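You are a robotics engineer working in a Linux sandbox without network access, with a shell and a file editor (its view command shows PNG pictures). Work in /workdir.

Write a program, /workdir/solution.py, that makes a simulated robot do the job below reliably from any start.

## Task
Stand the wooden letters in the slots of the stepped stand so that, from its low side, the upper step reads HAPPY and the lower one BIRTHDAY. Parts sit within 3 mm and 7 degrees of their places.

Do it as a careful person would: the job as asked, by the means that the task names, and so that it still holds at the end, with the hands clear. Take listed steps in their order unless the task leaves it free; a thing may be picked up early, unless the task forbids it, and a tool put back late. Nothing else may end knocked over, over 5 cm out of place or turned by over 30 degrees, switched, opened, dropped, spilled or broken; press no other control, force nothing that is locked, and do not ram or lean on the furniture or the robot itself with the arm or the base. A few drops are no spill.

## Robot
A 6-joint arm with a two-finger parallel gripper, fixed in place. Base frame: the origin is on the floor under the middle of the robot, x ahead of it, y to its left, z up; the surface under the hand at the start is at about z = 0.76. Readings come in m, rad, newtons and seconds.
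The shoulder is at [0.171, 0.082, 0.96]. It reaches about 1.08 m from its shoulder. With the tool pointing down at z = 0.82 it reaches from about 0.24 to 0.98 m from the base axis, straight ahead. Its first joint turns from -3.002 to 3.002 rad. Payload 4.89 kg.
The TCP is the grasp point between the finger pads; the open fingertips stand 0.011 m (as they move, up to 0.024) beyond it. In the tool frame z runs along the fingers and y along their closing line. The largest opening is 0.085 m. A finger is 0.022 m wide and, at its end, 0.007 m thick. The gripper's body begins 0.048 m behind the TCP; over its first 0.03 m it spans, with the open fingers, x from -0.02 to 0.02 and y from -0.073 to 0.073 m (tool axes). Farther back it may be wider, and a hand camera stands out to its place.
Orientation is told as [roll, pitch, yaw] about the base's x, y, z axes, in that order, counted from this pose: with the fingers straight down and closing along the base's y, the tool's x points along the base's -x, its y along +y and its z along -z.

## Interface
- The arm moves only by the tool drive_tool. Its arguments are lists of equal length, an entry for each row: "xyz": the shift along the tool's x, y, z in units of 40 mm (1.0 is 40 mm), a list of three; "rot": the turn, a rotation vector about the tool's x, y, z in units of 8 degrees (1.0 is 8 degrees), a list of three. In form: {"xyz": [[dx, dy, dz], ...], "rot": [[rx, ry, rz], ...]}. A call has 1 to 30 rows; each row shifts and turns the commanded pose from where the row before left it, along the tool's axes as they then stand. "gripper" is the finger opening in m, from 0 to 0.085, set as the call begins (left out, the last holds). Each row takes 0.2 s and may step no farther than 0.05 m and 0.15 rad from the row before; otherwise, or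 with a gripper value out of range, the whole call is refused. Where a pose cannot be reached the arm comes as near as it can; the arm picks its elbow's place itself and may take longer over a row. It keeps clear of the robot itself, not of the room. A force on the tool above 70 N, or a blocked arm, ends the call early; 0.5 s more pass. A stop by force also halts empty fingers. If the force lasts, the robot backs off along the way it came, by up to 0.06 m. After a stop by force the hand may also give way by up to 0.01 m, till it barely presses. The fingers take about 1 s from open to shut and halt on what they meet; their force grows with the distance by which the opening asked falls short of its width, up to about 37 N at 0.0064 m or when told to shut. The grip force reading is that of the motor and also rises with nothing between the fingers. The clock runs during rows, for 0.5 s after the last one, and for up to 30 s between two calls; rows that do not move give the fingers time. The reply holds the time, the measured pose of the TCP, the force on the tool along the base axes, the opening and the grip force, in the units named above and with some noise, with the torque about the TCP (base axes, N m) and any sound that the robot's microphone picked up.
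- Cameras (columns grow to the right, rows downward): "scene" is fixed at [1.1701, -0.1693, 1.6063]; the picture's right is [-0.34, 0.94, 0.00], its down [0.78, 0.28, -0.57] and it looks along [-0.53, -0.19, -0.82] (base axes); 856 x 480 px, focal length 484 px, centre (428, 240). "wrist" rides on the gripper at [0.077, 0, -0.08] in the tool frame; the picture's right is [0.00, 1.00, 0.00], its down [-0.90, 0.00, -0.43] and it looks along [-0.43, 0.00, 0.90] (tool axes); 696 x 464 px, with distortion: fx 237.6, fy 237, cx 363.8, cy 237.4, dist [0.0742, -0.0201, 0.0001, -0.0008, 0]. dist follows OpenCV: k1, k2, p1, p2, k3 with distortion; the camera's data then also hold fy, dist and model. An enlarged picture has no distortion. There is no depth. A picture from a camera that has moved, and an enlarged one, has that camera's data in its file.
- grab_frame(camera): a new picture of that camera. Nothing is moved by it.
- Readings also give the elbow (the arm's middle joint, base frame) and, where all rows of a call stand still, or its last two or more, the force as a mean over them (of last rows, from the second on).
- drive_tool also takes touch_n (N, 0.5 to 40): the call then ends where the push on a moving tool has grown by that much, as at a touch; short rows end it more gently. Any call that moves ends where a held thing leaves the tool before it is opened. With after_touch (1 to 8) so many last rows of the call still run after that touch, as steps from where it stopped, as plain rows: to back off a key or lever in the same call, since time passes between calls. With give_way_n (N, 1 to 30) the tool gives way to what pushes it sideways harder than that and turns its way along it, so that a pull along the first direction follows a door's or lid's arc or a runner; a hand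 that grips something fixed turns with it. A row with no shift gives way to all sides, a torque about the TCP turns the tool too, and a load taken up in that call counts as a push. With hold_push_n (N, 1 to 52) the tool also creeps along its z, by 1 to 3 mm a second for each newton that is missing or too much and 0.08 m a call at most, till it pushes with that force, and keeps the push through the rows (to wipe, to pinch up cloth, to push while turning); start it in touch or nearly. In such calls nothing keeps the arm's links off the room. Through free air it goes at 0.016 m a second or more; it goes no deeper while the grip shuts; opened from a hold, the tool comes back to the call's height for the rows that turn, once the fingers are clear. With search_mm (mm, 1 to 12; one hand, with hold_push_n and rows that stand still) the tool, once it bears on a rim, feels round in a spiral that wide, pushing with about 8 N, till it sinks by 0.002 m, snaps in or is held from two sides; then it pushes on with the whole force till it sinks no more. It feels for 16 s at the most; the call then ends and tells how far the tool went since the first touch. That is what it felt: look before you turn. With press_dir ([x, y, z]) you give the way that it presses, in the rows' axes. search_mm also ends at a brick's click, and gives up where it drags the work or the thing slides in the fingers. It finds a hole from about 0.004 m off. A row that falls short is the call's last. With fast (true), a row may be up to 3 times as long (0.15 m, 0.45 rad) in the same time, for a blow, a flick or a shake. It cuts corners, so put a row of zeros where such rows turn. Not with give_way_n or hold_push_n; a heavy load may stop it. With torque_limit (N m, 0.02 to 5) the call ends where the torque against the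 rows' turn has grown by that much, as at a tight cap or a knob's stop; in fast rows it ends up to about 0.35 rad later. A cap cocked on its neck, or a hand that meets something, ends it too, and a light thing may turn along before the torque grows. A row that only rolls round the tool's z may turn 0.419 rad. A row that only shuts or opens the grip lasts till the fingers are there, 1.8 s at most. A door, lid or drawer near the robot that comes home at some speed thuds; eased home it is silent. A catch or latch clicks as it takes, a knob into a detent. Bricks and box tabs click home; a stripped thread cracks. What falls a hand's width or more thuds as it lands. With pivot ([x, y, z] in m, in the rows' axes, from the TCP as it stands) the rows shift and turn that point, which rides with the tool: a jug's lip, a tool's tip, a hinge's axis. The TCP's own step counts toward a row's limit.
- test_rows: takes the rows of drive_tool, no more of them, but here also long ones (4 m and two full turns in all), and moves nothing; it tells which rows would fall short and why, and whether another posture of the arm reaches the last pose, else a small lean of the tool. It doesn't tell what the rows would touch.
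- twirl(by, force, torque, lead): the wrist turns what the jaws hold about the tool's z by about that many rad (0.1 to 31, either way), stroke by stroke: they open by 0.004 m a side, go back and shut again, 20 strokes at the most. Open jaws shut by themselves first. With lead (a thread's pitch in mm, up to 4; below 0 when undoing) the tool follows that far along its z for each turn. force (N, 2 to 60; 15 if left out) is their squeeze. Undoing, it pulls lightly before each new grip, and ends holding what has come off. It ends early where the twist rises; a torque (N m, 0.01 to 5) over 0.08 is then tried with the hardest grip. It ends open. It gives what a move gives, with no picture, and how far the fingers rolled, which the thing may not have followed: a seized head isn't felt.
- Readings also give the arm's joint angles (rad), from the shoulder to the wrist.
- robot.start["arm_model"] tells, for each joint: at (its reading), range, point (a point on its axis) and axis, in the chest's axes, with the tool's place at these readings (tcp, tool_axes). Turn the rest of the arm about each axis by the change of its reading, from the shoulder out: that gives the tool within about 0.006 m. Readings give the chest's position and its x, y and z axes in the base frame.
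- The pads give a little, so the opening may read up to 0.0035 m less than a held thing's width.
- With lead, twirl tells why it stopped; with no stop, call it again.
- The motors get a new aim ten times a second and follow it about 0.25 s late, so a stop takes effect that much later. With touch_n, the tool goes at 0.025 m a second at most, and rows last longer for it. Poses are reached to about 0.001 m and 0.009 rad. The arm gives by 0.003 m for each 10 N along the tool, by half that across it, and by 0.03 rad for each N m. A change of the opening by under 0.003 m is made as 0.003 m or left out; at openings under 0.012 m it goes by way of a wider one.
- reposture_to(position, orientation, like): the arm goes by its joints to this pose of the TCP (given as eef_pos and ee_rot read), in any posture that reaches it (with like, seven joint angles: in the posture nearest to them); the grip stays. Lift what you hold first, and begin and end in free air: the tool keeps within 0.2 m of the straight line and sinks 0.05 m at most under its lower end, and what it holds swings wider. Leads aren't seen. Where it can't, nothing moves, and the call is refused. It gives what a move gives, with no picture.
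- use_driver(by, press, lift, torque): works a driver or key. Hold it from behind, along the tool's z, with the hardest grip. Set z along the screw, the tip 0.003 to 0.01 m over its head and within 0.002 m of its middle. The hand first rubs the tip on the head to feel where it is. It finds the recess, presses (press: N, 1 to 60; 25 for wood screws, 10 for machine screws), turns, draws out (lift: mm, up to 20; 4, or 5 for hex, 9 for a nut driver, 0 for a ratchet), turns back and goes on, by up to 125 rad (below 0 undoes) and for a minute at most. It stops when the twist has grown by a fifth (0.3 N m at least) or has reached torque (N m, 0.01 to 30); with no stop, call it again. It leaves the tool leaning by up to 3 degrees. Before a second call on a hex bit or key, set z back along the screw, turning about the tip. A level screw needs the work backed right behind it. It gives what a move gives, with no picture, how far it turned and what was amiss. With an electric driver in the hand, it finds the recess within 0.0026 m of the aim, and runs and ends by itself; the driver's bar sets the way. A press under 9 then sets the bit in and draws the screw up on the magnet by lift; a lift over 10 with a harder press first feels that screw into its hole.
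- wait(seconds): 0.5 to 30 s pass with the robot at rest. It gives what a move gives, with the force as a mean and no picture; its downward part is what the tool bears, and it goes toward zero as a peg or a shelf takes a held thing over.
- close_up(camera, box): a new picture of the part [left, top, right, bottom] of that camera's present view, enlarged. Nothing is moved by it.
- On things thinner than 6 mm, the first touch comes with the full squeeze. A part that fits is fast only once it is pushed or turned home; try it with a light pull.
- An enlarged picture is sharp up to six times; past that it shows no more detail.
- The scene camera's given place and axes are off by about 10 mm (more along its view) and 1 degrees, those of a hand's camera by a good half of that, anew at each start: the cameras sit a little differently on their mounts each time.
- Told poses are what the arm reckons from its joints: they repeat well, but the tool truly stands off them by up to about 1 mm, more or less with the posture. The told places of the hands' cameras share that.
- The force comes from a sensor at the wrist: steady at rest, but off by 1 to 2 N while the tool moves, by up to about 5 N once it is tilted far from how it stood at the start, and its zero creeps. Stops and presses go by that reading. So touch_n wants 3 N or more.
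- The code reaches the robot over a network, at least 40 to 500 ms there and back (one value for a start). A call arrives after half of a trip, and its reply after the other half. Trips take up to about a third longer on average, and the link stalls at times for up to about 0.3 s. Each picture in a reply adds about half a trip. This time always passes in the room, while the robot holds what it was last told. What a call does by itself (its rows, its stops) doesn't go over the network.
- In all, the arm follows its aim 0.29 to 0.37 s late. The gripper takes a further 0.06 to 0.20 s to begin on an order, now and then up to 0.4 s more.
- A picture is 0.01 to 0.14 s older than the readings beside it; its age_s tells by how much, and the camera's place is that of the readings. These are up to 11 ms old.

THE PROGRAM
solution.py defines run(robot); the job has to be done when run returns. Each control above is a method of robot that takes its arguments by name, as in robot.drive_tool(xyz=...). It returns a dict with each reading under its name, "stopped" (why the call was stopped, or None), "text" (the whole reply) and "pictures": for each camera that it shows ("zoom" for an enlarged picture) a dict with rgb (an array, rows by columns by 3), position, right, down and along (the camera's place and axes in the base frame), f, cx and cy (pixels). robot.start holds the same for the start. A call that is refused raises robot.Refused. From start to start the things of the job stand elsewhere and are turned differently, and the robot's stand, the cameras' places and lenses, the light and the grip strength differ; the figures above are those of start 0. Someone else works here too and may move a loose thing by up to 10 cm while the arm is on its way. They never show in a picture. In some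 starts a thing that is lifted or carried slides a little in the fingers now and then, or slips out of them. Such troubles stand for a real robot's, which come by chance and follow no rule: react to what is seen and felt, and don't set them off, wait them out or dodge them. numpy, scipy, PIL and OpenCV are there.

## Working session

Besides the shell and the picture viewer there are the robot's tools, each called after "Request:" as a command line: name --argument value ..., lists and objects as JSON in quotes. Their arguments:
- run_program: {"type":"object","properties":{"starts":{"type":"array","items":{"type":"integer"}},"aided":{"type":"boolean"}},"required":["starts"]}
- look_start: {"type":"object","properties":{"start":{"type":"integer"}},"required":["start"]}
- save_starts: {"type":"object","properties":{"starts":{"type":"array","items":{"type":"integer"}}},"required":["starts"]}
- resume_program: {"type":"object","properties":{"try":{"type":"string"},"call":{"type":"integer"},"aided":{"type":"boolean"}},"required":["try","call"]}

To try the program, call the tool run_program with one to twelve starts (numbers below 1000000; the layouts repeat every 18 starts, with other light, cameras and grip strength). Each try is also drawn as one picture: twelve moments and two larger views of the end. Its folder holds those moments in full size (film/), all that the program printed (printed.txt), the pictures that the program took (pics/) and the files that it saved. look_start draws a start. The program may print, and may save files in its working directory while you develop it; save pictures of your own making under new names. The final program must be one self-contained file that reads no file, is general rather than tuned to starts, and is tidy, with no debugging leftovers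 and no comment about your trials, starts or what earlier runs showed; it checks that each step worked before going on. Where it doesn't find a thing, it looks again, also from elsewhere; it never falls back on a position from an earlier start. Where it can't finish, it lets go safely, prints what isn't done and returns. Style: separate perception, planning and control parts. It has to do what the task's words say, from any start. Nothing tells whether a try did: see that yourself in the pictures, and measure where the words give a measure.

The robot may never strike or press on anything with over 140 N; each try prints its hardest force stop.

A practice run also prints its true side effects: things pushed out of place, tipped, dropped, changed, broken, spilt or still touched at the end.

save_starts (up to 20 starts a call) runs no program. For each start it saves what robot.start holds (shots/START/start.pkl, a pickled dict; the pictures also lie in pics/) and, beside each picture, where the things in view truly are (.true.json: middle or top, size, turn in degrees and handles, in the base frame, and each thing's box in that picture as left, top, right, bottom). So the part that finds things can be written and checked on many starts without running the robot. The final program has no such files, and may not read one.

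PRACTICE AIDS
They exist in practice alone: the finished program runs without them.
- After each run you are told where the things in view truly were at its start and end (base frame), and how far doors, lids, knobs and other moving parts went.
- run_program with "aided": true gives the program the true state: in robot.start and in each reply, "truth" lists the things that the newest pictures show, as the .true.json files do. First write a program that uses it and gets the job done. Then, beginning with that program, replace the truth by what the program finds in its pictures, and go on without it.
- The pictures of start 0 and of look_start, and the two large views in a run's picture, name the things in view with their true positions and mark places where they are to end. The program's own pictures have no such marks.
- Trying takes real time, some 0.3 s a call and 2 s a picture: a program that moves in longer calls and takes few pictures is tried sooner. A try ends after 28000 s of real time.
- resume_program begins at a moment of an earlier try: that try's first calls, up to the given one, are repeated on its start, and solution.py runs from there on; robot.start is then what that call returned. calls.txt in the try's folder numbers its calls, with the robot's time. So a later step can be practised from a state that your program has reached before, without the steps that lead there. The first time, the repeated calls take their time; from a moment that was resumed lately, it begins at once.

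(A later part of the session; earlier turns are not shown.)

```bash
cd /workdir && cat src/80_job.py
```

```text
# ======================================================================================
# The job
# ======================================================================================

class Scout:
    """Moves the hand's camera about to build the world and keep it true."""
    HEIGHT = TABLE_Z + 0.35
    # The overview poses: bearing (degrees) and distance from the base, both counted from a centre's, and outward lean.
    TOUR = [(48, -0.22, 0), (16, -0.22, 0), (-16, -0.22, 0), (-48, -0.22, 0),
            (-38, -0.02, 10), (-13, -0.02, 10), (13, -0.02, 10), (38, -0.02, 10)]

    def __init__(self, arm, camera):
        self.arm, self.camera = arm, camera
        self.world = self.planner = None

    def polar(self, point):
        """A point's bearing from the arm's base, and its distance as far as that suits an overview."""
        x, y, _ = point - self.arm.kinematics.base
        return np.array([np.arctan2(y, x), np.clip(np.hypot(x, y), 0.66, 0.76)])

    def travel(self, goal):
        """Takes the empty hand to a pose. Until the table is mapped, it keeps high above it."""
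        if self.planner:
            stations = self.planner.route(self.arm.pose, goal, self.arm.opening)
        else:
            stations = [raised(self.arm.pose, max(0, self.HEIGHT - 0.03 - self.arm.pose[2, 3])), goal]
        if stations is None:
            raise Setback("there is no clear way for the hand")
        self.arm.move(*stations)

    def visit(self, viewpoint):
        """Goes to a viewpoint. Returns False if it has to be left out."""
        try:
            self.travel(viewpoint)
        except Setback as setback:
            print(f"A viewpoint is left out: {setback}.")
            return False
        return True

    def fly_to(self, bearing, distance, lean=0.0, roll=0.0):
        """Goes to a viewpoint high over the table. Returns False if it cannot be reached."""
        outward = np.array([np.cos(bearing), np.sin(bearing), 0])
        axes = turn(np.cross(outward, UP) * lean) @ turn(UP * (bearing + roll)) @ TOOL_DOWN
        goal = make_pose(axes, self.arm.kinematics.base * (1, 1, 0) + outward * distance + UP * self.HEIGHT)
        return self.arm.kinematics.reaches(goal) and self.visit(goal)

    def tour(self, bearing, distance):
        views = []
        for aside, outward, lean in self.TOUR:
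            if self.fly_to(bearing + aside * DEG, distance + outward, lean * DEG):
                views += self.camera.panorama()
        return views

    def survey(self):
        """Finds the stand, calibrates the hand's camera on it, and finds the letters and all that is in the way."""
        rough = find_stand([View(self.arm.robot.start["pictures"]["scene"], Mount())])
        ahead = self.polar((self.arm.pose if rough is None else rough)[:3, 3])
        for aside in (0, 8, 50, -50):
            views = self.tour(*ahead + (aside * DEG, 0))
            guess = find_stand(views[::3][1:] + views[:1])
            if guess is None:
                continue
            bearing, distance = self.polar(guess[:3, 3])
            for roll, lean in ((90, 0), (145, 20), (-90, 20), (-150, 0)):
                if self.fly_to(bearing, distance - 0.003 * lean, lean * DEG, roll * DEG):
                    views.append(self.camera.close_on(guess[:3, 3], 0.4))
            telling = [view for view in views if view.shows(apply(guess, STAND.points)).mean() > 0.4]
            stand = calibrate(telling, guess)
            if np.mean([edge_support(STAND, stand, [view]) > 0.55 for view in telling]) > 0.85:
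                break
        else:
            raise Setback("the stand was not found")
        self.camera.mount.table_rgb = table_colour(telling, stand)
        self.world = World(stand)
        find_missing(self.world, views, table_area(stand[:3, 3], 0.7, 5 * MM), [standing_sightings])
        map_table(views, self.world)
        for letter in self.world.loose():
            if not in_the_open(letter.pose[:3, 3], self.world):
                self.world.lose(letter)
        self.planner = Planner(self.world, self.arm.kinematics)

    def track_stand(self, views):
        """Follows small shifts of the stand. Returns False if it is in view but not where it was."""
        if len(edge_matches(STAND, self.world.stand, views, self.world.letter_boxes())) < 40:
            return True
        support, pose = follow_stand(views, self.world)
        if support > 0.5:
            self.world.move_stand(pose)
        return support > 0.5

    def update(self, views, centre, reach):
        """Brings the world in line with fresh views, and looks for lost letters within reach of a centre."""
        world = self.world
        clearest = sorted(views, key=lambda view: -view.shows(apply(world.stand, STAND.points)).mean())[:4]
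        if not self.track_stand(clearest) and (guess := find_moved_stand(clearest, world)) is not None:
            world.move_stand(guess)
            self.track_stand(clearest)
        for letter in list(world.letters):
            chosen = best_views(views, letter.middle, near(world.boxes(letter), letter.middle))
            chosen = [view for view in chosen if view.scale_at(letter.middle) > 600]
            if len(chosen) > 1:
                score, letter.pose = recheck_letter(letter, chosen, world)
                world.note_seat(letter)
                if score < LIKELY:
                    world.lose(letter)
        area = table_area(np.r_[centre[:2], world.table_z], reach, 5 * MM)
        find_missing(world, views, area, [seated_sightings, standing_sightings, fallen_sightings])

    def look_round(self, point):
        """Looks closely, and from all sides, at the table round a point."""
        centre, views = np.r_[point[:2], self.world.table_z + 0.03], []
        for pose in self.planner.viewpoints(centre, self.camera.in_tool, 0.32, 4):
            if self.visit(pose):
                views += [self.camera.wide(), self.camera.close_on(centre, 0.3)]
        self.update(views, centre, 0.3)

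    def look_everywhere(self, aside, outward):
        centre = self.world.stand[:3, 3]
        views = self.tour(*self.polar(centre) + (aside * DEG, outward))
        self.update(views, centre, 0.7)
        if not self.world.lost and all(letter.confirmed for letter in self.world.letters):
            map_table(views, self.world)


class Handler:
    """Takes up, carries and puts down one letter at a time, and checks each step."""
    SEATED = 3 * MM

    def __init__(self, scout):
        self.scout, self.arm, self.camera = scout, scout.arm, scout.camera
        self.world, self.planner = scout.world, scout.planner
        self.held = self.grip = self.span = None

    def transfer(self, move):
        self.pick(move)
        if move.slot:
            self.insert(move.slot, move.target)
        else:
            self.set_down(move.target)

    def sight(self, letter):
        """Takes a close look at a letter under the hand and corrects its pose."""
        score, pose = refine_letter(letter, self.camera.close_on(letter.middle, 0.1), self.world.boxes(letter))
        if score < max(0.55 - 0.1 * letter.poor_sights, 0.35):
            letter.poor_sights += 1
            raise Setback(f"the {letter.glyph} is not where it should be")
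        letter.pose = pose

    def pick(self, move):
        letter, grasp = move.letter, move.grasp
        self.arm.grip(move.opening)
        self.scout.travel(self.planner.above(letter.pose @ grasp.tool, Planner.HOVER))
        self.sight(letter)
        tool = letter.pose @ grasp.tool
        letter.balks.append(tool[:3, 2])
        if self.planner.room_at(tool, grasp.span, move.opening, letter) < 0:
            raise Setback(f"there is no room to take the {letter.glyph}")
        self.arm.move(self.planner.above(tool, Planner.HOVER - 10 * MM), within=1.5 * MM)
        if self.arm.feel_towards(tool, 4 * MM):
            raise Setback(f"the fingers met something on the way to the {letter.glyph}")
        self.arm.grip(0)
        if abs(self.arm.opening - grasp.span) > 4 * MM:
            self.arm.grip(move.opening)
            raise Setback(f"the fingers did not close on the {letter.glyph} as planned")
        # The pads centre and square the letter; along them it stays where it was.
        off = inverse(tool) @ self.arm.pose
        along_pads = make_pose(turn(turn_vector(off[:3, :3]) * (0, 1, 0)), off[:3, 3] * (1, 0, 1))
        self.held, self.span, self.grip = letter, grasp.span, inverse(grasp.tool @ along_pads)
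        letter.slot, letter.poor_sights, letter.balks = None, 0, []
        self.look_at_held(unit(np.cross(tool[:3, 1], UP)), (-12, 12), least=0)

    def check_hold(self):
        self.held.pose = self.arm.pose @ self.grip
        if self.arm.opening < 5 * MM:
            raise Setback(f"the {self.held.glyph} has slipped out of the fingers")

    def look_at_held(self, direction=None, distances_mm=(0, 16), least=1.5 * MM):
        """Finds how far the letter has slid between the pads: downwards, unless another direction is given."""
        self.check_hold()
        letter, across = self.held, self.arm.pose[:3, 1]
        direction = unit(across * across[2] - UP) if direction is None else direction
        view = self.camera.close_on(letter.middle, 0.085)
        score, pose = refine_along(letter, direction, distances_mm, view, self.world.boxes(letter))
        if score > 0.35 and pose_gap(pose, letter.pose)[0] > least:
            letter.pose, self.grip = pose, inverse(self.arm.pose) @ pose

    def height_over(self, target):
        self.check_hold()
        return self.held.pose[2, 3] - target[2, 3]

    def carry(self, target):
        """Lifts the held letter and brings it over its target."""
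        goal = raised(target @ inverse(self.grip), Planner.HOVER)
        stations = self.planner.route(self.arm.pose, goal, self.span, self.held, self.grip)
        if stations is None:
            raise Setback(f"there is no clear way for the {self.held.glyph}")
        self.arm.move(*stations[:-1], stride=0.03)
        self.look_at_held()

    def line_up(self, target, height):
        """Brings the held letter straight over its target and feels its way down to a height above it."""
        tool = target @ inverse(self.grip)
        if self.planner.gap([tool], hand_solid(round(self.span, 3)), self.held) < 0:
            raise Setback(f"the {self.held.glyph} sits too badly in the fingers")
        over = raised(tool, max(height, self.arm.pose[2, 3] - tool[2, 3]))
        if np.greater(pose_gap(self.arm.pose, over), (2.5 * MM, DEG)).any():
            self.arm.move(over, stride=0.02, within=2 * MM)
        self.arm.feel_towards(raised(tool, height), 4 * MM)
        self.check_hold()

    def lower_onto(self, target):
        """Goes straight down till the held letter meets something. Returns how far it then is above its target."""
        self.arm.feel_towards(raised(self.arm.pose, -max(self.height_over(target), 0) - 2 * MM), 2 * MM)
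        return self.height_over(target)

    def enter(self, seat):
        """Lowers the held letter into its slot. Returns False if it stays on the rim."""
        self.line_up(seat, SLOT_DEPTH + 5 * MM)
        for _ in range(3):
            if not self.arm.shift_by((seat - self.arm.pose @ self.grip)[:3, 3] * (1, 1, 0)):
                break
        stuck = self.lower_onto(seat) > self.SEATED
        if stuck:
            self.look_at_held()
        for radius in (MM, 2 * MM, 2 * MM):
            if stuck and self.height_over(seat) < SLOT_DEPTH + 1.5 * MM:
                self.arm.wiggle_down(radius)
                stuck = self.lower_onto(seat) > self.SEATED
        return not stuck

    def release(self):
        self.check_hold()
        self.arm.grip(self.arm.opening + Planner.RELEASE)
        self.held = None
        self.arm.move(self.planner.above(self.arm.pose, Planner.HOVER), stride=0.015)

    def insert(self, slot, target):
        letter, in_stand = self.held, inverse(self.world.stand) @ target

        def sight_seat():
            view = self.camera.close_on(slot.seat(self.world.stand)[:3, 3] + UP * SLOT_DEPTH, 0.2)
            if not self.scout.track_stand([view]):
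                raise Setback("the stand is not where it was")
            return self.world.stand @ in_stand, view

        for _ in range(3):
            self.carry(self.world.stand @ in_stand)
            if self.enter(sight_seat()[0]):
                break
        else:
            raise Setback(f"the {letter.glyph} does not go into its slot")
        self.release()
        letter.pose, view = sight_seat()
        score, letter.pose = refine_along(letter, UP, (0, 14), view, self.world.boxes(letter))
        self.world.note_seat(letter)
        if score < 0.4 or letter.slot is not slot:
            raise Setback(f"the {letter.glyph} does not seem to sit in its slot")

    def set_down(self, target):
        letter = self.held
        letter.parkings += 1
        self.carry(target)
        self.line_up(target, 12 * MM)
        if self.lower_onto(raised(target, -2 * MM)) > 5 * MM:
            self.look_at_held()
        if self.height_over(target) > 8 * MM:
            raise Setback(f"the {letter.glyph} met something above the table")
        self.release()
        letter.pose = target
        self.sight(letter)

    def free_hand(self):
        """Sets down whatever is still held, and lifts the hand clear."""
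        if self.held is not None:
            self.arm.grip(0)
            try:
                self.check_hold()
                move = self.planner.onto_table(self.held, [(0, Grasp(inverse(self.grip), self.span, 0), self.span)])
                if move:
                    self.set_down(move.target)
            except Setback as setback:
                print(f"Setback: {setback}.")
        if self.held is not None:
            if self.arm.opening > 5 * MM:
                self.arm.feel_towards(raised(self.arm.pose, self.world.table_z + 0.03 - self.arm.pose[2, 3]), 3 * MM)
            self.arm.grip(self.span + Planner.RELEASE)
            self.world.lose(self.held)
            self.held = None
        self.arm.move(*self.planner.way_up(self.arm.pose, self.world.table_z + 0.2, False), stride=0.02)


class Job:
    """Works through the letters, and starts afresh from what it sees whenever a step goes wrong."""
    MAX_STEPS = 80
    SEARCHES = [(8, -0.06), (-8, 0.04), (25, -0.03), (-25, 0.0)]

    def __init__(self, robot):
        self.arm = Arm(robot)
        self.scout = Scout(self.arm, HandCamera(self.arm))
        self.handler = self.trouble_at = None
        self.searches, self.inspected = 0, True

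    def work(self):
        self.scout.survey()
        self.handler = Handler(self.scout)
        for _ in range(self.MAX_STEPS):
            try:
                if not (self.look_again() or self.move_next()):
                    return
            except Setback as setback:
                print(f"Setback: {setback}.")
                self.trouble_at = self.arm.pose[:3, 3]

    def look_again(self):
        """Clears up the most pressing doubt about where the letters are. Returns False if there is none."""
        world = self.scout.world
        doubtful = [letter for letter in world.letters if not letter.confirmed]
        if self.trouble_at is not None:
            self.handler.free_hand()
            self.scout.look_round(self.trouble_at)
            self.trouble_at = None
        elif doubtful:
            doubtful[0].confirmed = True
            self.scout.look_round(doubtful[0].middle)
        elif world.lost and self.searches < len(self.SEARCHES):
            self.searches += 1
            self.scout.look_everywhere(*self.SEARCHES[self.searches - 1])
        else:
            self.searches *= bool(world.lost)
            return False
        return True

    def move_next(self):
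        """Moves one letter, or inspects the stand when one of its steps is done. Returns False at the end."""
        world, move = self.scout.world, self.scout.planner.next_move()
        upper_begun = any(letter.slot and letter.slot.upper for letter in world.letters)
        if not self.inspected and (move is None or (move.slot and move.slot.upper and not upper_begun)):
            self.inspected = True
            for letter in world.loose() if move is None else []:
                letter.confirmed = False
            self.scout.look_round(world.stand[:3, 3])
        elif move is None:
            return False
        else:
            self.inspected = False
            try:
                self.handler.transfer(move)
            except Setback:
                move.letter.setbacks += 1
                raise
        return True

    def finish(self):
        """Leaves the hand empty and clear, and tells what is not done."""
        if self.handler:
            try:
                self.handler.free_hand()
            except (Setback, self.arm.robot.Refused) as reason:
                print(f"The hand could not be lifted clear: {reason}.")
        undone = self.scout.world.open_slots() if self.handler else SLOTS
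        for slot in undone:
            print(f"Not done: the {slot.glyph} on the {'upper' if slot.upper else 'lower'} step.")
        if not undone:
            print("The stand reads HAPPY BIRTHDAY.")


def run(robot):
    job = Job(robot)
    try:
        job.work()
    except (Setback, robot.Refused) as reason:
        print(f"Stopped: {reason}.")
    job.finish()
```

```bash
cd /workdir && cat src/55_plan.py
```

```text
@dataclass(eq=False)
class Grasp:
    """The tool's pose in a letter's frame, and the width between the pads there."""
    tool: np.ndarray
    span: float
    cost: float

    @property
    def by_faces(self):
        return self.span == THICKNESS

    def bite(self, shape):
        """The area over which the worse of the two pads touches the letter."""
        x, y, z = apply(inverse(self.tool), shape.body).T
        between = (abs(x) < PAD_HALF_WIDTH) & (z < fingertip_reach(self.span))
        return min(np.sum(between & (side * y > self.span / 2 - 1.5 * MM)) for side in (-1, 1)) * (2 * MM) ** 2


# Heights (mm) at which a letter can be taken by its narrow sides, and its width there; the foot is one more.
SIDE_HOLDS = {"H": [(48, 35)], "A": [], "P": [(46, 35)], "Y": [(58, 34.6)], "B": [(30, 35), (48.5, 33)],
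              "I": [(57, 24.8)], "R": [(46, 35)], "T": [(57, 35)], "D": [(42, 35)]}
FOOT_HOLD = (7, 35)


@lru_cache
def grasps_of(glyph):
    """All ways to hold a letter: by its faces, ends or sides, leaning about the closing line, either way round."""
    grasps = []

    def add(closing, along, tip, span, cost, least_bite=0.0):
        for y in (closing, -closing):
            axes = np.column_stack([np.cross(y, along), y, along])
            grasp = Grasp(make_pose(axes, tip - along * fingertip_reach(span)), span, cost)
            if grasp.bite(SHAPES[glyph]) >= least_bite:
                grasps.append(grasp)

    def add_lying(closing, down, depth, lean, anchor, span, cost):
        """For a letter that rests on the side that faces down: as deep as the table allows, or less in tight spots."""
        along = turn(closing * lean) @ down
        free = depth - anchor @ down - 3 * MM - PAD_HALF_WIDTH * abs(np.sin(lean))
        for back in (0, 1, 2):
            tip = anchor + along * (min(free / np.cos(lean), 12 * MM) - back * 9 * MM)
            add(closing, along, tip, span, cost + 2 * back, least_bite=(30 + 15 * back) * MM ** 2)

    x, y = np.eye(3)[:2]
    for lean in np.array([0, 10, -10, 20, -20, 30, -30, 40, -40, 50, -50, 60, -60]) * DEG:
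        along = x * np.sin(lean) - UP * np.cos(lean)
        add(y, along, UP * 46 * MM + along * 14 * MM, THICKNESS, abs(lean))
        add(y, along, UP * 48 * MM + along * 5 * MM, THICKNESS, abs(lean) + 1)
    for (down, depth), lean in product(SHAPES[glyph].rests, np.array([0, 25, -25, 42, -42, 57, -57]) * DEG):
        for height in np.array([40, 26, 9]) * MM if not down[1] and down[2] > -0.5 else []:
            add_lying(y, down, depth, lean, UP * height, THICKNESS, 3 + 20 * abs(height - 26 * MM))
    for down, lean in product((x, -x, y, -y), np.array([0, 20, -20, 40, -40]) * DEG):
        add_lying(UP, down, abs(down) @ LETTER_BOX.half, lean, LETTER_MIDDLE, HEIGHT, 3 + abs(lean))
    holds = np.array(SIDE_HOLDS[glyph] + [FOOT_HOLD]) * MM
    for (height, span), lean in product(holds, np.arange(-150, 151, 15) * DEG):
        along = y * np.sin(lean) - UP * np.cos(lean)
        if abs(lean) < 50 * DEG and height > FOOT:
            add(x, along, UP * height + along * 9 * MM, span, 1 + abs(lean))
        if abs(lean) > 20 * DEG or glyph == "A":
            # The leading corner of the pads stays just short of the face that a lying letter rests on.
            corner = y * np.sign(lean) * (THICKNESS / 2 - 2.5 * MM) + UP * height
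            across = np.cross(x, along)
            tip = corner - across * np.sign(round(across[1] * lean, 6)) * PAD_HALF_WIDTH
            tip[2] = max(tip[2], 3 * MM + PAD_HALF_WIDTH * abs(np.sin(lean))) if along[2] < 0 else tip[2]
            add(x, along, tip, span, 1.5 + abs(abs(lean) - 45 * DEG) + (height < FOOT))
    return grasps


def lying_poses(shape):
    """The poses in which a letter lies on a face or a side, with its middle over the origin."""
    poses = []
    for normal, depth in shape.rests:
        if abs(normal[2]) < 0.5:
            rotation = turn(unit(np.cross(normal, -UP)) * np.arccos(-normal[2]))
            poses.append(make_pose(rotation, rotation @ LETTER_MIDDLE * (-1, -1, 0) + UP * depth))
    return poses


class Solid:
    """Boxes that ride with the tool."""

    def __init__(self, boxes):
        self.centres, self.axes, self.halves = stacked(boxes)
        self.skin = np.vstack([box.skin(16 * MM) for box in boxes])

    def at(self, pose):
        return apply(pose, self.centres), self.axes @ pose[:3, :3].T, self.halves


@lru_cache
def hand_solid(opening):
    return Solid(finger_boxes(opening) + HAND_BODY + CAMERA_BODY)


@dataclass
class Move:
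    """One transfer of a letter: to a slot, or, with no slot, to a free place on the table."""
    letter: Letter
    grasp: Grasp
    opening: float
    target: np.ndarray
    slot: Slot
    cost: float


class Planner:
    """Chooses which letter goes where, how it is held, and the ways there."""
    HOVER = 65 * MM
    PLAY, RELEASE = 16 * MM, 8 * MM
    LINK_RADIUS = 0.065
    MAX_PARKINGS = 6
    LEVELS = TABLE_Z + np.array([0.125, 0.15, 0.175, 0.2, 0.24, 0.29, 0.35])

    def __init__(self, world, kinematics):
        self.world, self.kinematics = world, kinematics

    def gap(self, poses, solid, without=None):
        """The least room that a solid and the arm have at these tool poses; -1 if one is out of reach."""
        postures = [self.kinematics.solve(pose) for pose in poses]
        if any(posture is None for posture in postures):
            return -1.0
        boxes, least = stacked(self.world.boxes(without)), 0.03
        for pose, (_, _, links) in zip(poses, postures):
            skin = apply(pose, solid.skin)
            least = min(least, box_gap(solid.at(pose), boxes), skin[:, 2].min() - self.world.table_z + 3 * MM,
                        self.world.clutter.query(skin, distance_upper_bound=0.04)[0].min() - 4 * MM,
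                        self.world.clutter.query(links, distance_upper_bound=0.1)[0].min() - self.LINK_RADIUS,
                        links[:, 2].min() - self.world.table_z - 0.1 - self.LINK_RADIUS / 2)
            if least < 0:
                break
        return least

    def room_at(self, tool, span, opening, letter):
        """The room that the hand has on its way to and from a pose, both open and closed on the letter."""
        if tool[2, 2] > -np.cos(62 * DEG) or abs(tool[2, 1]) > 0.8:
            return -1.0
        way = [self.above(tool, height) for height in (0, 15 * MM, 40 * MM, self.HOVER + 10 * MM)]
        room = self.gap(way, hand_solid(opening), letter) if self.kinematics.reaches(way[0], way[-1]) else -1.0
        return room if room < 0 else min(room, self.gap(way[:2], hand_solid(span), letter))

    @staticmethod
    def above(tool, height):
        """A pose over the tool's, on the steepest line that runs along the pads."""
        return shifted(tool, unit(UP - tool[:3, 1] * tool[2, 1]) * height)

    @staticmethod
    def tightness(room):
        return np.inf if room < 1.5 * MM else 6 * MM / room

    def picks(self, letter, grasps):
        """Those of the grasps that can take a letter where it is: cost, grasp and the opening to come down with."""
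        found = []
        for grasp in grasps:
            tool = letter.pose @ grasp.tool
            for play, price in ((self.PLAY, 0), (self.RELEASE, 1)):
                cost = self.tightness(self.room_at(tool, grasp.span, grasp.span + play, letter))
                if cost < np.inf:
                    price += 2 * (1 + tool[2, 2]) + 4 * sum(tool[:3, 2] @ balk > 0.95 for balk in letter.balks)
                    found.append((cost + price + grasp.cost, grasp, grasp.span + play))
                if cost < 1:
                    break
        return sorted(found, key=lambda pick: pick[0])

    def best_placing(self, letter, picks, targets):
        """The cheapest move that joins one of the picks to one of the (slot, pose) targets."""
        best = None
        for cost, grasp, opening in picks:
            if best is not None and cost > best.cost:
                break
            for slot, target in targets:
                room = self.room_at(target @ grasp.tool, grasp.span, grasp.span + self.RELEASE, letter)
                total = cost + self.tightness(room)
                if total < np.inf:
                    rolls = [self.kinematics.solve(pose @ grasp.tool) for pose in (letter.pose, target)]
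                    total += 0.1 * abs(rolls[0][1] - rolls[1][1]) if rolls[0] else 0
                if total < (best.cost if best else np.inf):
                    best = Move(letter, grasp, opening, target, slot, total)
        return best

    def into_slot(self, letter, slots, from_anywhere=False):
        """The best move of a letter into one of these slots: from where it is, or if it could be taken in any way."""
        others = [other.box for other in self.world.loose() if other is not letter]
        targets = [(slot, seat) for slot, seat in self.world.seats(letter.glyph, slots) if not others or box_gap(
            stacked([LETTER_BOX.placed(raised(seat, h)) for h in (0, HEIGHT)]), stacked(others)) > 3 * MM]
        grasps = [grasp for grasp in grasps_of(letter.glyph) if grasp.by_faces and grasp.cost < 3]
        picks = [(grasp.cost, grasp, 0) for grasp in grasps] if from_anywhere else self.picks(letter, grasps)
        return self.best_placing(letter, picks, targets)

    def free_places(self, letter):
        """Open spots on the table within easy reach, the best first."""
        ticks = np.arange(-0.9, 0.9, 0.025)
        spots = np.stack(np.meshgrid(ticks, ticks), -1).reshape(-1, 2)
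        spots = spots[abs(np.linalg.norm(spots, axis=1) - 0.66) < 0.2] + self.kinematics.base[:2]
        to_edge = np.array([cv2.pointPolygonTest(self.world.outline, tuple(spot), True) for spot in spots])
        spots, to_edge = spots[to_edge > 0.05], to_edge[to_edge > 0.05]
        low = np.column_stack([spots, np.full(len(spots), self.world.table_z + 0.02)])
        things = cKDTree(np.vstack([box.skin(15 * MM) for box in self.world.boxes(letter)]))
        room = np.minimum(things.query(low)[0], self.world.clutter.query(low)[0] - 0.02)
        way = np.linalg.norm(low - letter.middle, axis=1) + np.linalg.norm(low - self.world.stand[:3, 3], axis=1)
        order = np.argsort(0.1 * way - np.minimum(room, 0.1) - 0.5 * np.minimum(to_edge, 0.1))
        chosen = []
        for spot in spots[order[room[order] > 0.04]]:
            if all(np.linalg.norm(spot - other) > 0.045 for other in chosen):
                chosen.append(spot)
        return chosen[:12]

    def onto_table(self, letter, picks):
        """A move that stands a letter where it can be taken by its faces, or lays it so that it can be stood up."""
        grasps, places = grasps_of(letter.glyph), self.free_places(letter)
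        ways = [([np.eye(4)], [grasp for grasp in grasps if grasp.by_faces and grasp.cost == 0])]
        if not letter.upright:
            ways.append((lying_poses(letter.shape), [grasp for grasp in grasps if grasp.tool[2, 2] < -0.55]))
        for (rests, next_grasps), spot in product(ways, places):
            poses = [flat_pose(*spot, self.world.table_z, yaw * DEG) @ rest
                     for yaw in range(0, 360, 30) for rest in rests]
            targets = [(None, pose) for pose in poses if self.is_handy(letter, pose, next_grasps)]
            if move := self.best_placing(letter, picks, targets):
                return move
        return None

    def is_handy(self, letter, pose, grasps):
        """Whether one of the grasps could take the letter at this pose with ease."""
        return any(self.room_at(pose @ grasp.tool, grasp.span, grasp.span + self.PLAY, letter) > 4 * MM
                   for grasp in grasps)

    def park(self, letter):
        """A move of a letter from where it is to a free place, unless it has been set down too often."""
        picks = self.picks(letter, grasps_of(letter.glyph)) if letter.parkings < self.MAX_PARKINGS else []
        return self.onto_table(letter, picks) if picks else None

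    def without(self, letters):
        """A planner for the table as it would be without these letters."""
        kept = [letter for letter in self.world.letters if letter not in letters]
        return Planner(replace(self.world, letters=kept), self.kinematics)

    def make_room(self, letter, places, is_enough):
        """A move that takes away one of the fewest letters near the places that must go to leave the letter room."""
        def distance(other):
            return min(np.linalg.norm(other.middle - place) for place in places)

        in_the_way = [other for other in self.world.letters if other is not letter and distance(other) < 0.15]
        if not in_the_way or not is_enough(self.without(in_the_way)):
            return None
        for other in sorted(in_the_way, key=lambda other: (other.slot is None, -distance(other))):
            fewer = [one for one in in_the_way if one is not other]
            in_the_way = fewer if is_enough(self.without(fewer)) else in_the_way
        return next(filter(None, map(self.park, in_the_way)), None)

    def set_aside(self, letter):
        """A move that brings a letter into the open or, if it cannot be taken, one that makes room for that."""
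        if move := self.park(letter):
            return move
        grasps = [grasp for _, grasp, _ in self.without(self.world.letters).picks(letter, grasps_of(letter.glyph))]
        return self.make_room(letter, [letter.middle], lambda planner: planner.picks(letter, grasps))

    def detour(self, letter, slots):
        """A move that helps a letter on which cannot go straight into one of these slots."""
        def lets_in(planner):
            return planner.into_slot(letter, slots, from_anywhere=True)

        if not letter.upright or lets_in(self):
            return self.set_aside(letter)
        places = [apply(seat, LETTER_MIDDLE) for _, seat in self.world.seats(letter.glyph, slots)]
        return self.make_room(letter, places, lets_in)

    def next_move(self):
        """Clears what has fallen by the stand while there is room to do so, then fills the lower and the upper step."""
        loose, by_stand = self.world.loose(), self.world.stand_boxes()[0].grown(np.array([0.06, 0.06, 0.2]))
        for letter in loose:
            if not letter.upright and letter.setbacks < 4 and by_stand.holds(letter.middle):
                if move := self.into_slot(letter, self.world.open_slots()) or self.set_aside(letter):
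                    return move
        for upper in (False, True):
            slots = [slot for slot in self.world.open_slots() if slot.upper == upper]
            wanted = [letter for letter in loose if any(slot.glyph == letter.glyph for slot in slots)]
            if moves := [move for letter in wanted if (move := self.into_slot(letter, slots))]:
                return min(moves, key=lambda move: move.cost + 2 * move.letter.setbacks)
            for letter in sorted(wanted, key=lambda one: 3 * one.upright + one.parkings + one.setbacks):
                if move := self.detour(letter, slots):
                    return move
        return None

    def way_up(self, pose, level, draw_in):
        """Stations from a pose up to a level. Where the arm is too short, or if asked, they draw in towards it."""
        climb = [raised(pose, h) for h in np.linspace(0, max(0.0, level - pose[2, 3]), 12)]
        reached = [station for station in climb if self.kinematics.reaches(station)] or [pose]
        outward = (pose[:3, 3] - self.kinematics.base) * (1, 1, 0)
        if np.linalg.norm(outward) < 0.75 or (len(reached) == len(climb) and not draw_in):
            return [climb[-1]]
        return [reached[-1], shifted(climb[-1], unit(outward) * 0.7 - outward)]

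    def route(self, start, goal, opening, held=None, grip=None):
        """The lowest clear way between two tool poses: straight up, across, and straight down; None if there is none.
        A held letter comes with its pose in the tool frame."""
        solids = [hand_solid(round(opening, 3))] + ([Solid([LETTER_BOX.placed(grip)])] if held else [])
        best, most = None, 2 * MM
        for draw_in, level in product((False, True), self.LEVELS):
            stations = self.way_up(start, level, draw_in) + self.way_up(goal, level, draw_in)[::-1]
            poses = stations[:1] + [pose for a, b in zip(stations, stations[1:])
                                    for pose in self.kinematics.line(a, b, 0.02)]
            room = min(self.gap(poses, solid, held) for solid in solids)
            if room > most + MM:
                best, most = stations + [goal], room
            if room > 14 * MM:
                break
        return best

    def viewpoints(self, target, camera_in_tool, distance, count):
        """Clear tool poses from which the hand's camera sees a point at a slant, from sides as different as can be."""
        outward = unit((target - self.kinematics.base) * (1, 1, 0))
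        found = []
        for azimuth in np.arange(0, 360, 30) * DEG:
            back = turn(UP * azimuth) @ unit(UP - 0.7 * outward)
            for tilt, roll in product(np.array([0, 20, 40]) * DEG, np.array([0, 45, -45, 90, -90, 135, -135]) * DEG):
                axes = turn(np.cross(outward, UP) * tilt) @ turn(UP * (np.arctan2(*outward[1::-1]) + roll)) @ TOOL_DOWN
                tool = make_pose(axes, target + back * distance - axes @ camera_in_tool[:3, 3])
                x, y, z = apply(inverse(tool @ camera_in_tool), target)
                if (abs(x) < 0.8 * z and -0.55 * z < y < 0 and tool[2, 3] > self.world.table_z + 0.17
                        and self.kinematics.reaches(tool) and self.gap([tool], hand_solid(MAX_OPENING)) > 0.02):
                    found.append(tool)
                    break
        return [found[i] for i in sorted({round(k * len(found) / count) % len(found) for k in range(count) if found})]
```

```bash
cd /workdir && cat src/10_head.py src/15_world.py
```

```text
"""Stand the wooden letters in the stepped stand so that it reads HAPPY over BIRTHDAY.

The file has five parts: shapes, perception, planning, control, and the job that joins them.
Lengths are metres and poses are 4x4 matrices in the base frame unless a name says otherwise.
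"""
from dataclasses import dataclass, field, replace
from functools import cached_property, lru_cache
from itertools import product
from operator import itemgetter

import cv2
import numpy as np
from scipy import ndimage
from scipy.optimize import least_squares
from scipy.spatial import ConvexHull, cKDTree
from scipy.spatial.transform import Rotation

MM = 0.001
DEG = np.pi / 180
UP = np.array([0.0, 0.0, 1.0])
TABLE_Z = 0.76


# ======================================================================================
# Shapes: poses, the letters, the stand and the hand
# ======================================================================================

def make_pose(rotation=None, position=(0, 0, 0)):
    pose = np.eye(4)
    if rotation is not None:
        pose[:3, :3] = rotation
    pose[:3, 3] = position
    return pose


def turn(vector):
    return Rotation.from_rotvec(vector).as_matrix()


def turn_vector(rotation):
    return Rotation.from_matrix(rotation).as_rotvec()


def flat_pose(x, y, z, yaw):
    return make_pose(turn(UP * yaw), (x, y, z))


def yaw_of(pose):
    return np.arctan2(pose[1, 0], pose[0, 0])


def inverse(pose):
    return make_pose(pose[:3, :3].T, -pose[:3, 3] @ pose[:3, :3])


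def apply(pose, points):
    return np.asarray(points) @ pose[:3, :3].T + pose[:3, 3]


def shifted(pose, offset):
    return make_pose(pose[:3, :3], pose[:3, 3] + offset)


def raised(pose, height):
    return shifted(pose, UP * height)


def unit(vectors):
    return vectors / np.maximum(np.linalg.norm(vectors, axis=-1, keepdims=True), 1e-12)


def pose_gap(a, b):
    """Distance and angle between two poses."""
    return np.linalg.norm(a[:3, 3] - b[:3, 3]), np.linalg.norm(turn_vector(a[:3, :3].T @ b[:3, :3]))


@dataclass
class Box:
    pose: np.ndarray
    half: np.ndarray

    @staticmethod
    def between(low_mm, high_mm):
        low, high = np.array(low_mm) * MM, np.array(high_mm) * MM
        return Box(make_pose(position=(low + high) / 2), abs(high - low) / 2)

    def placed(self, pose):
        return Box(pose @ self.pose, self.half)

    def grown(self, margin):
        return Box(self.pose, self.half + margin)

    def corners(self):
        return apply(self.pose, np.array(list(product((-1, 1), repeat=3))) * self.half)

    def skin(self, spacing):
        """Points that cover the surface."""
        ticks = [np.linspace(-1, 1, int(np.ceil(2 * h / spacing)) + 1) for h in self.half]
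        grid = np.stack(np.meshgrid(*ticks), -1).reshape(-1, 3)
        return apply(self.pose, grid[abs(grid).max(1) > 0.999] * self.half)

    def holds(self, points):
        return (abs(apply(inverse(self.pose), points)) < self.half).all(-1)

    def hides(self, points, eye):
        """Which of the points cannot be seen from the eye because of this box."""
        back = inverse(self.pose)
        start = apply(back, points)
        ray = apply(back, eye) - start + 1e-12
        a, b = (-self.half - start) / ray, (self.half - start) / ray
        return np.minimum(np.maximum(a, b).min(1), 1) > np.maximum(np.minimum(a, b).max(1), 0)


def stacked(boxes):
    poses = np.array([box.pose for box in boxes])
    return poses[:, :3, 3], poses[:, :3, :3].transpose(0, 2, 1), np.array([box.half for box in boxes])


def box_gap(first, second):
    """The least gap between two stacks of boxes, by separating axes; below zero where they overlap."""
    (centre_a, axes_a, half_a), (centre_b, axes_b, half_b) = first, second
    reach = np.linalg.norm(half_a, axis=1)[:, None] + np.linalg.norm(half_b, axis=1)
    a, b = np.nonzero(np.linalg.norm(centre_a[:, None] - centre_b, axis=2) < reach + 0.04)
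    if not len(a):
        return 0.04
    crossed = np.cross(axes_a[a, :, None], axes_b[b, None]).reshape(-1, 9, 3)
    axes = np.concatenate([axes_a[a], axes_b[b], unit(crossed + 1e-9)], 1)
    gaps = abs(axes @ (centre_b[b] - centre_a[a])[..., None])
    for own_axes, half in ((axes_a[a], half_a[a]), (axes_b[b], half_b[b])):
        gaps -= abs(axes @ own_axes.transpose(0, 2, 1)) @ half[..., None]
    return gaps.max(1).min()


def along_line(a, b, spacing):
    """Points spread over a straight edge, clear of its ends, and the edge's direction at each."""
    a, b = np.array(a, float), np.array(b, float)
    count = max(1, round(np.linalg.norm(b - a) / spacing))
    share = (np.arange(count)[:, None] + 0.5) / count
    return a + share * (b - a), np.tile(unit(b - a), (count, 1))


def arc(x, z, radius, first, last):
    angles = np.linspace(first, last, round(abs(last - first) / 15) + 1) * DEG
    return list(zip(x + radius * np.cos(angles), z + radius * np.sin(angles)))


def mirrored(right_half):
    return right_half + [(-x, z) for x, z in reversed(right_half)]


# A letter's frame: origin under the middle of its foot, z up, x to the right as it is read from -y.
# Outlines are in mm; the first loop runs counter-clockwise, holes run clockwise.
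WIDTH, THICKNESS, FOOT, HEIGHT = 35 * MM, 15 * MM, 13.8 * MM, 61.6 * MM
LETTER_BOX = Box.between((-17.5, -7.5, 0), (17.5, 7.5, 61.6))
LETTER_MIDDLE = UP * HEIGHT / 2
BOWL_HOLE = [(-7.6, 53.1), *arc(0.7, 46.3, 6.8, 90, -90), (-7.6, 39.5)]
OUTLINES = {
    "H": [mirrored([(7.6, 33.8), (7.6, 13.8), (17.5, 13.8), (17.5, 61.6), (7.6, 61.6), (7.6, 42.2)])],
    "A": [mirrored([(5.4, 22.7), (7.4, 13.8), (17.5, 13.8), (5.6, 61.6)]), [(-3.3, 32), (0, 46.6), (3.3, 32)]],
    "P": [[(-17.5, 13.8), (-7.6, 13.8), (-7.6, 31), *arc(2.2, 46.3, 15.3, -90, 90), (-17.5, 61.6)], BOWL_HOLE],
    "Y": [[(0, 43.7), (-6.6, 61.6), (-17.3, 61.6), (-4.9, 33.5), (-4.9, 13.8),
           (4.9, 13.8), (4.9, 33.5), (17.3, 61.6), (6.6, 61.6)]],
    "B": [[(-17.5, 13.8), *arc(3.3, 28, 14.2, -90, 45), (12, 39.8), *arc(2.4, 48.5, 13.1, -30, 90), (-17.5, 61.6)],
          [(-7.6, 53.3), *arc(0.8, 48.4, 4.9, 90, -90), (-7.6, 43.5)],
          [(-7.6, 33.8), *arc(1.9, 28.2, 5.6, 90, -90), (-7.6, 22.6)]],
    "I": [mirrored([(12.4, 13.8), (12.4, 21.4), (4.9, 21.4), (4.9, 54.1), (12.4, 54.1), (12.4, 61.6)])],
    "R": [[(-17.5, 13.8), (-7.6, 13.8), (-7.6, 31), (-1.6, 31), (6.4, 13.8), (17.5, 13.8), (8.5, 32.4),
           *arc(2.2, 46.3, 15.3, -45, 90), (-17.5, 61.6)], BOWL_HOLE],
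    "T": [mirrored([(4.9, 13.8), (4.9, 52.9), (17.5, 52.9), (17.5, 61.6)])],
    "D": [[(-17.5, 13.8), *arc(1, 30.3, 16.5, -90, 0), *arc(1, 45.1, 16.5, 0, 90), (-17.5, 61.6)],
          [(-7.6, 53.1), *arc(0.5, 46.1, 7, 90, 0), *arc(0.5, 29.2, 7, 0, -90), (-7.6, 22.2)]],
}
FOOT_OUTLINE = [(-17.5, 0.6), (17.5, 0.6), (17.5, 13.8), (-17.5, 13.8)]
SYMMETRIC = "HAYIT"
HALF_TURN = make_pose(turn(UP * np.pi))


class LetterShape:
    """A glyph on its foot, as a prism: its edges, its painted surface, its body in 2 mm cubes, and what an eye sees."""
    CELL = 0.25 * MM
    CORNER = np.array([-20, -2]) * MM
    middle = LETTER_MIDDLE

    def __init__(self, glyph):
        self.glyph = glyph
        self.loops = [np.array(loop) * MM for loop in OUTLINES[glyph]]
        foot = np.array(FOOT_OUTLINE) * MM
        section = self._raster(self.loops) | self._raster([foot])
        self.core = cv2.erode(section, np.ones((5, 5), np.uint8)) > 0
        pieces = [piece for loop in self.loops + [foot] for piece in self._edges_of(loop, loop is foot)]
        self.points, self.tangents, self.before, self.after, self.sharp = map(np.concatenate, zip(*pieces))
        self.paint = self._paint_points()
        face = (np.argwhere(section[11::8, 4::8])[:, ::-1] * 8 + (4.5, 11.5)) * self.CELL + self.CORNER
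        self.body = np.vstack([np.insert(face, 1, y, 1) for y in np.arange(-7, 8, 2) * MM])
        self.rests = self._rests()

    def _raster(self, loops):
        image = np.zeros((266, 160), np.uint8)
        cv2.fillPoly(image, [np.int32(((loop - self.CORNER) / self.CELL - 0.5) * 16) for loop in loops], 1, shift=4)
        return image

    @staticmethod
    def _edges_of(loop, is_foot):
        """Yields points and directions of edges, the normals of the sides that meet there, and if they crease."""
        def piece(a, b, before, after, sharp):
            points, tangents = along_line(a, b, 2.5 * MM)
            return (points, tangents, *(np.tile(n, (len(points), 1)) for n in (before, after)),
                    np.full(len(points), sharp))

        def outward(a, b):
            return unit(np.array([b[1] - a[1], 0, a[0] - b[0]]))

        half = THICKNESS / 2
        for previous, here, following in zip(np.roll(loop, 1, 0), loop, np.roll(loop, -1, 0)):
            before, after = outward(previous, here), outward(here, following)
            on_foot = not is_foot and abs(here[1] - FOOT) < 0.1 * MM
            if not (on_foot and abs(following[1] - FOOT) < 0.1 * MM):
                for y in (-half, half):
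                    yield piece((here[0], y, here[1]), (following[0], y, following[1]), after, after, True)
            if not (on_foot and abs(here[0]) > WIDTH / 2 - 0.1 * MM):
                yield piece((here[0], -half, here[1]), (here[0], half, here[1]), before, after, before @ after < 0.85)

    def _paint_points(self):
        inside = cv2.erode(self._raster(self.loops), np.ones((11, 11), np.uint8))[6::16, 2::16]
        face = (np.argwhere(inside)[:, ::-1] * 16 + (2, 6)) * self.CELL + self.CORNER
        points = [np.insert(face, 1, y, 1) for y in (-THICKNESS / 2, THICKNESS / 2)]
        rim = self.points[(self.points[:, 1] == THICKNESS / 2) & (self.points[:, 2] > FOOT + 2 * MM)][::2]
        return np.vstack(points + [rim * (1, share, 1) for share in (-0.6, 0, 0.6)])

    def _rests(self):
        """The sides that the letter can lie or stand on: outward normal, and distance from the origin."""
        corners = np.vstack([self.loops[0], [(-WIDTH / 2, 0), (WIDTH / 2, 0)], np.array(FOOT_OUTLINE) * MM])
        hull = corners[ConvexHull(corners).vertices]
        sides = [(unit(np.array([b[1] - a[1], 0, a[0] - b[0]])), a) for a, b in zip(hull, np.roll(hull, -1, 0))
                 if np.linalg.norm(b - a) > 14 * MM]
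        return [(normal, normal[::2] @ a) for normal, a in sides] + [
            (np.array([0, side, 0]), THICKNESS / 2) for side in (-1.0, 1.0)]

    def sees(self, points, eye):
        ray = unit(eye - points)
        exit_y = np.sign(ray[:, 1]) * THICKNESS / 2
        length = np.clip((exit_y - points[:, 1]) / (ray[:, 1] + 1e-12), 0, 70 * MM)
        steps = length[:, None, None] * np.linspace(0.15, 1, 18)[:, None] ** 2
        cells = np.int32((points[:, None, ::2] + steps * ray[:, None, ::2] - self.CORNER) / self.CELL)
        return (length < 0.01 * MM) | ~self.core[cells[..., 1].clip(0, 265), cells[..., 0].clip(0, 159)].any(1)

    def edges(self, eye):
        ray = eye - self.points
        grazed = (ray * self.before).sum(1) * (ray * self.after).sum(1) < 0
        chosen = np.flatnonzero(self.sharp | grazed)
        chosen = chosen[self.sees(self.points[chosen], eye)]
        return self.points[chosen], self.tangents[chosen]


SHAPES = {glyph: LetterShape(glyph) for glyph in OUTLINES}


# The stand's frame: origin on the table under its middle, x to the right as it is read, low side at -y.
SLOT_PITCH, SLOT_DEPTH, SLOT_RIM = 44 * MM, 12 * MM, np.array([19, 9, 0]) * MM
STAND_BOXES = [Box.between((-186, -44, 0), (186, 44, 29)), Box.between((-120, 8, 0), (120, 44, 72))]


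@dataclass(eq=False)
class Slot:
    glyph: str
    upper: bool
    mouth: np.ndarray

    def seat(self, stand):
        """The pose of a letter that stands in this slot."""
        return stand @ make_pose(position=self.mouth - UP * SLOT_DEPTH)


SLOTS = [Slot(glyph, upper, np.array([(i - (len(word) - 1) / 2) * SLOT_PITCH, y * MM, z * MM]))
         for word, upper, y, z in (("BIRTHDAY", False, -24, 29), ("HAPPY", True, 26, 72))
         for i, glyph in enumerate(word)]


class StandShape:
    """The edges of the two step tops and of the slot rims that run along the given axes."""
    middle = UP * 36 * MM

    def __init__(self, axes):
        bevel = np.array([0.3, 0.3, 0]) * MM
        tops = [(box.pose[:3, 3] + UP * box.half[2], box.half - bevel, 5 * MM) for box in STAND_BOXES]
        pieces = []
        for centre, half, inset in tops + [(slot.mouth, SLOT_RIM, 2 * MM) for slot in SLOTS]:
            for axis, side in product(axes, (-1, 1)):
                reach, middle = np.zeros(3), centre.copy()
                reach[axis] = half[axis] - inset
                middle[1 - axis] += side * half[1 - axis]
                pieces.append(along_line(middle - reach, middle + reach, (3.5 if axis else 6) * MM))
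        self.points, self.tangents = map(np.concatenate, zip(*pieces))
        self.step = STAND_BOXES[1].grown(np.array([1, 1, -1]) * MM)

    def edges(self, eye):
        seen = ~self.step.hides(self.points, eye)
        return self.points[seen], self.tangents[seen]


STAND, STAND_CROSSWISE = StandShape((0, 1)), StandShape((1,))

# The hand in the tool frame.
TOOL_DOWN = np.diag([-1.0, 1.0, -1.0])
MAX_OPENING = 0.085
PAD_HALF_WIDTH = 11 * MM
HAND_BODY = [Box.between((-20, -30, -62), (20, 30, -47)), Box.between((-31, -42, -100), (31, 42, -62)),
             Box.between((-40, -25, -190), (40, 25, -85)), Box.between((-25, -40, -190), (25, 40, -85)),
             Box.between((-61, -19, -122), (-35, 19, -79)), Box.between((-44, -44, -300), (44, 44, -190))]
CAMERA_BODY = [Box.between((60, -16, -118), (101, 16, -73)), Box.between((35, -8, -126), (65, 8, -100))]


def fingertip_reach(opening):
    """How far the fingertips stand beyond the TCP; they swing on a link as they open."""
    link, knuckle = 57 * MM, 5 * MM
    return np.sqrt(link ** 2 - (opening / 2 - knuckle) ** 2) - 32.5 * MM


def finger_boxes(opening):
    tip, face = fingertip_reach(opening) / MM, opening / 2 / MM
    widest = 60 + 0.32 * face
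    parts = [((-11, face, tip - 9), (11, face + 8, tip)), ((-11, face, tip - 38), (11, face + 13, tip - 9)),
             ((-20, face, tip - 50), (20, face + 18, tip - 35)),
             ((-15, face, tip - 58), (15, face + 31, tip - 40)),
             ((-20, min(face, 14), tip - 76), (20, (face + 31 + widest) / 2 + 3, tip - 54)),
             ((-20, 25, tip - 104), (20, widest, tip - 72))]
    return [Box.between(np.multiply(low, (1, side, 1)), np.multiply(high, (1, side, 1)))
            for low, high in parts for side in (-1, 1)]


@dataclass(eq=False)
class Letter:
    """A letter, with what has gone wrong with it: balks are the directions from which the hand could not take it."""
    glyph: str
    pose: np.ndarray = None
    slot: Slot = None
    confirmed: bool = True
    setbacks: int = 0
    parkings: int = 0
    poor_sights: int = 0
    balks: list = field(default_factory=list)

    @property
    def shape(self):
        return SHAPES[self.glyph]

    @property
    def box(self):
        return LETTER_BOX.placed(self.pose)

    @property
    def middle(self):
        return apply(self.pose, LETTER_MIDDLE)

    @property
    def upright(self):
        return self.pose[2, 2] > np.cos(6 * DEG)


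@dataclass
class World:
    """What is known of the table: the stand's pose, the letters, other things as points, and the table's outline."""
    stand: np.ndarray
    letters: list = field(default_factory=list)
    lost: list = field(default_factory=lambda: [Letter(slot.glyph) for slot in SLOTS])
    clutter: cKDTree = None
    outline: np.ndarray = None

    @property
    def table_z(self):
        return self.stand[2, 3]

    def stand_boxes(self):
        return [box.placed(self.stand) for box in STAND_BOXES]

    def letter_boxes(self, without=None):
        return [letter.box for letter in self.letters if letter is not without]

    def boxes(self, without=None):
        return self.stand_boxes() + self.letter_boxes(without)

    def loose(self):
        return [letter for letter in self.letters if letter.slot is None]

    def missing(self):
        return [letter.glyph for letter in self.lost]

    def lose(self, letter):
        self.letters.remove(letter)
        self.lost.append(letter)

    def add(self, sighting):
        """Takes a sighting for one of the lost letters of its kind."""
        letter = self.lost.pop(self.missing().index(sighting.glyph))
        letter.pose, letter.confirmed = sighting.pose, sighting.confirmed
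        self.letters.append(letter)
        self.note_seat(letter)

    def open_slots(self):
        return [slot for slot in SLOTS if all(letter.slot is not slot for letter in self.letters)]

    def note_seat(self, letter):
        """Notes the slot that a letter sits in, if it is one of its own and it reads the right way round."""
        letter.slot = None
        for slot, seat in self.seats(letter.glyph, self.open_slots()):
            apart = np.linalg.norm(apply(seat, LETTER_MIDDLE) - letter.middle)
            if apart < 3.5 * MM and pose_gap(seat, letter.pose)[1] < 6 * DEG:
                letter.slot, letter.pose = slot, seat

    def seats(self, glyph, slots):
        """Each of these slots that is meant for the glyph, with each pose in which it reads right there."""
        ways = [np.eye(4), HALF_TURN] if glyph in SYMMETRIC else [np.eye(4)]
        return [(slot, slot.seat(self.stand) @ way) for slot in slots if slot.glyph == glyph for way in ways]

    def move_stand(self, pose):
        pose = flat_pose(*pose[:2, 3], self.table_z, yaw_of(pose))
        for letter in self.letters:
            if letter.slot is not None:
                letter.pose = pose @ inverse(self.stand) @ letter.pose
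        self.stand = pose
```

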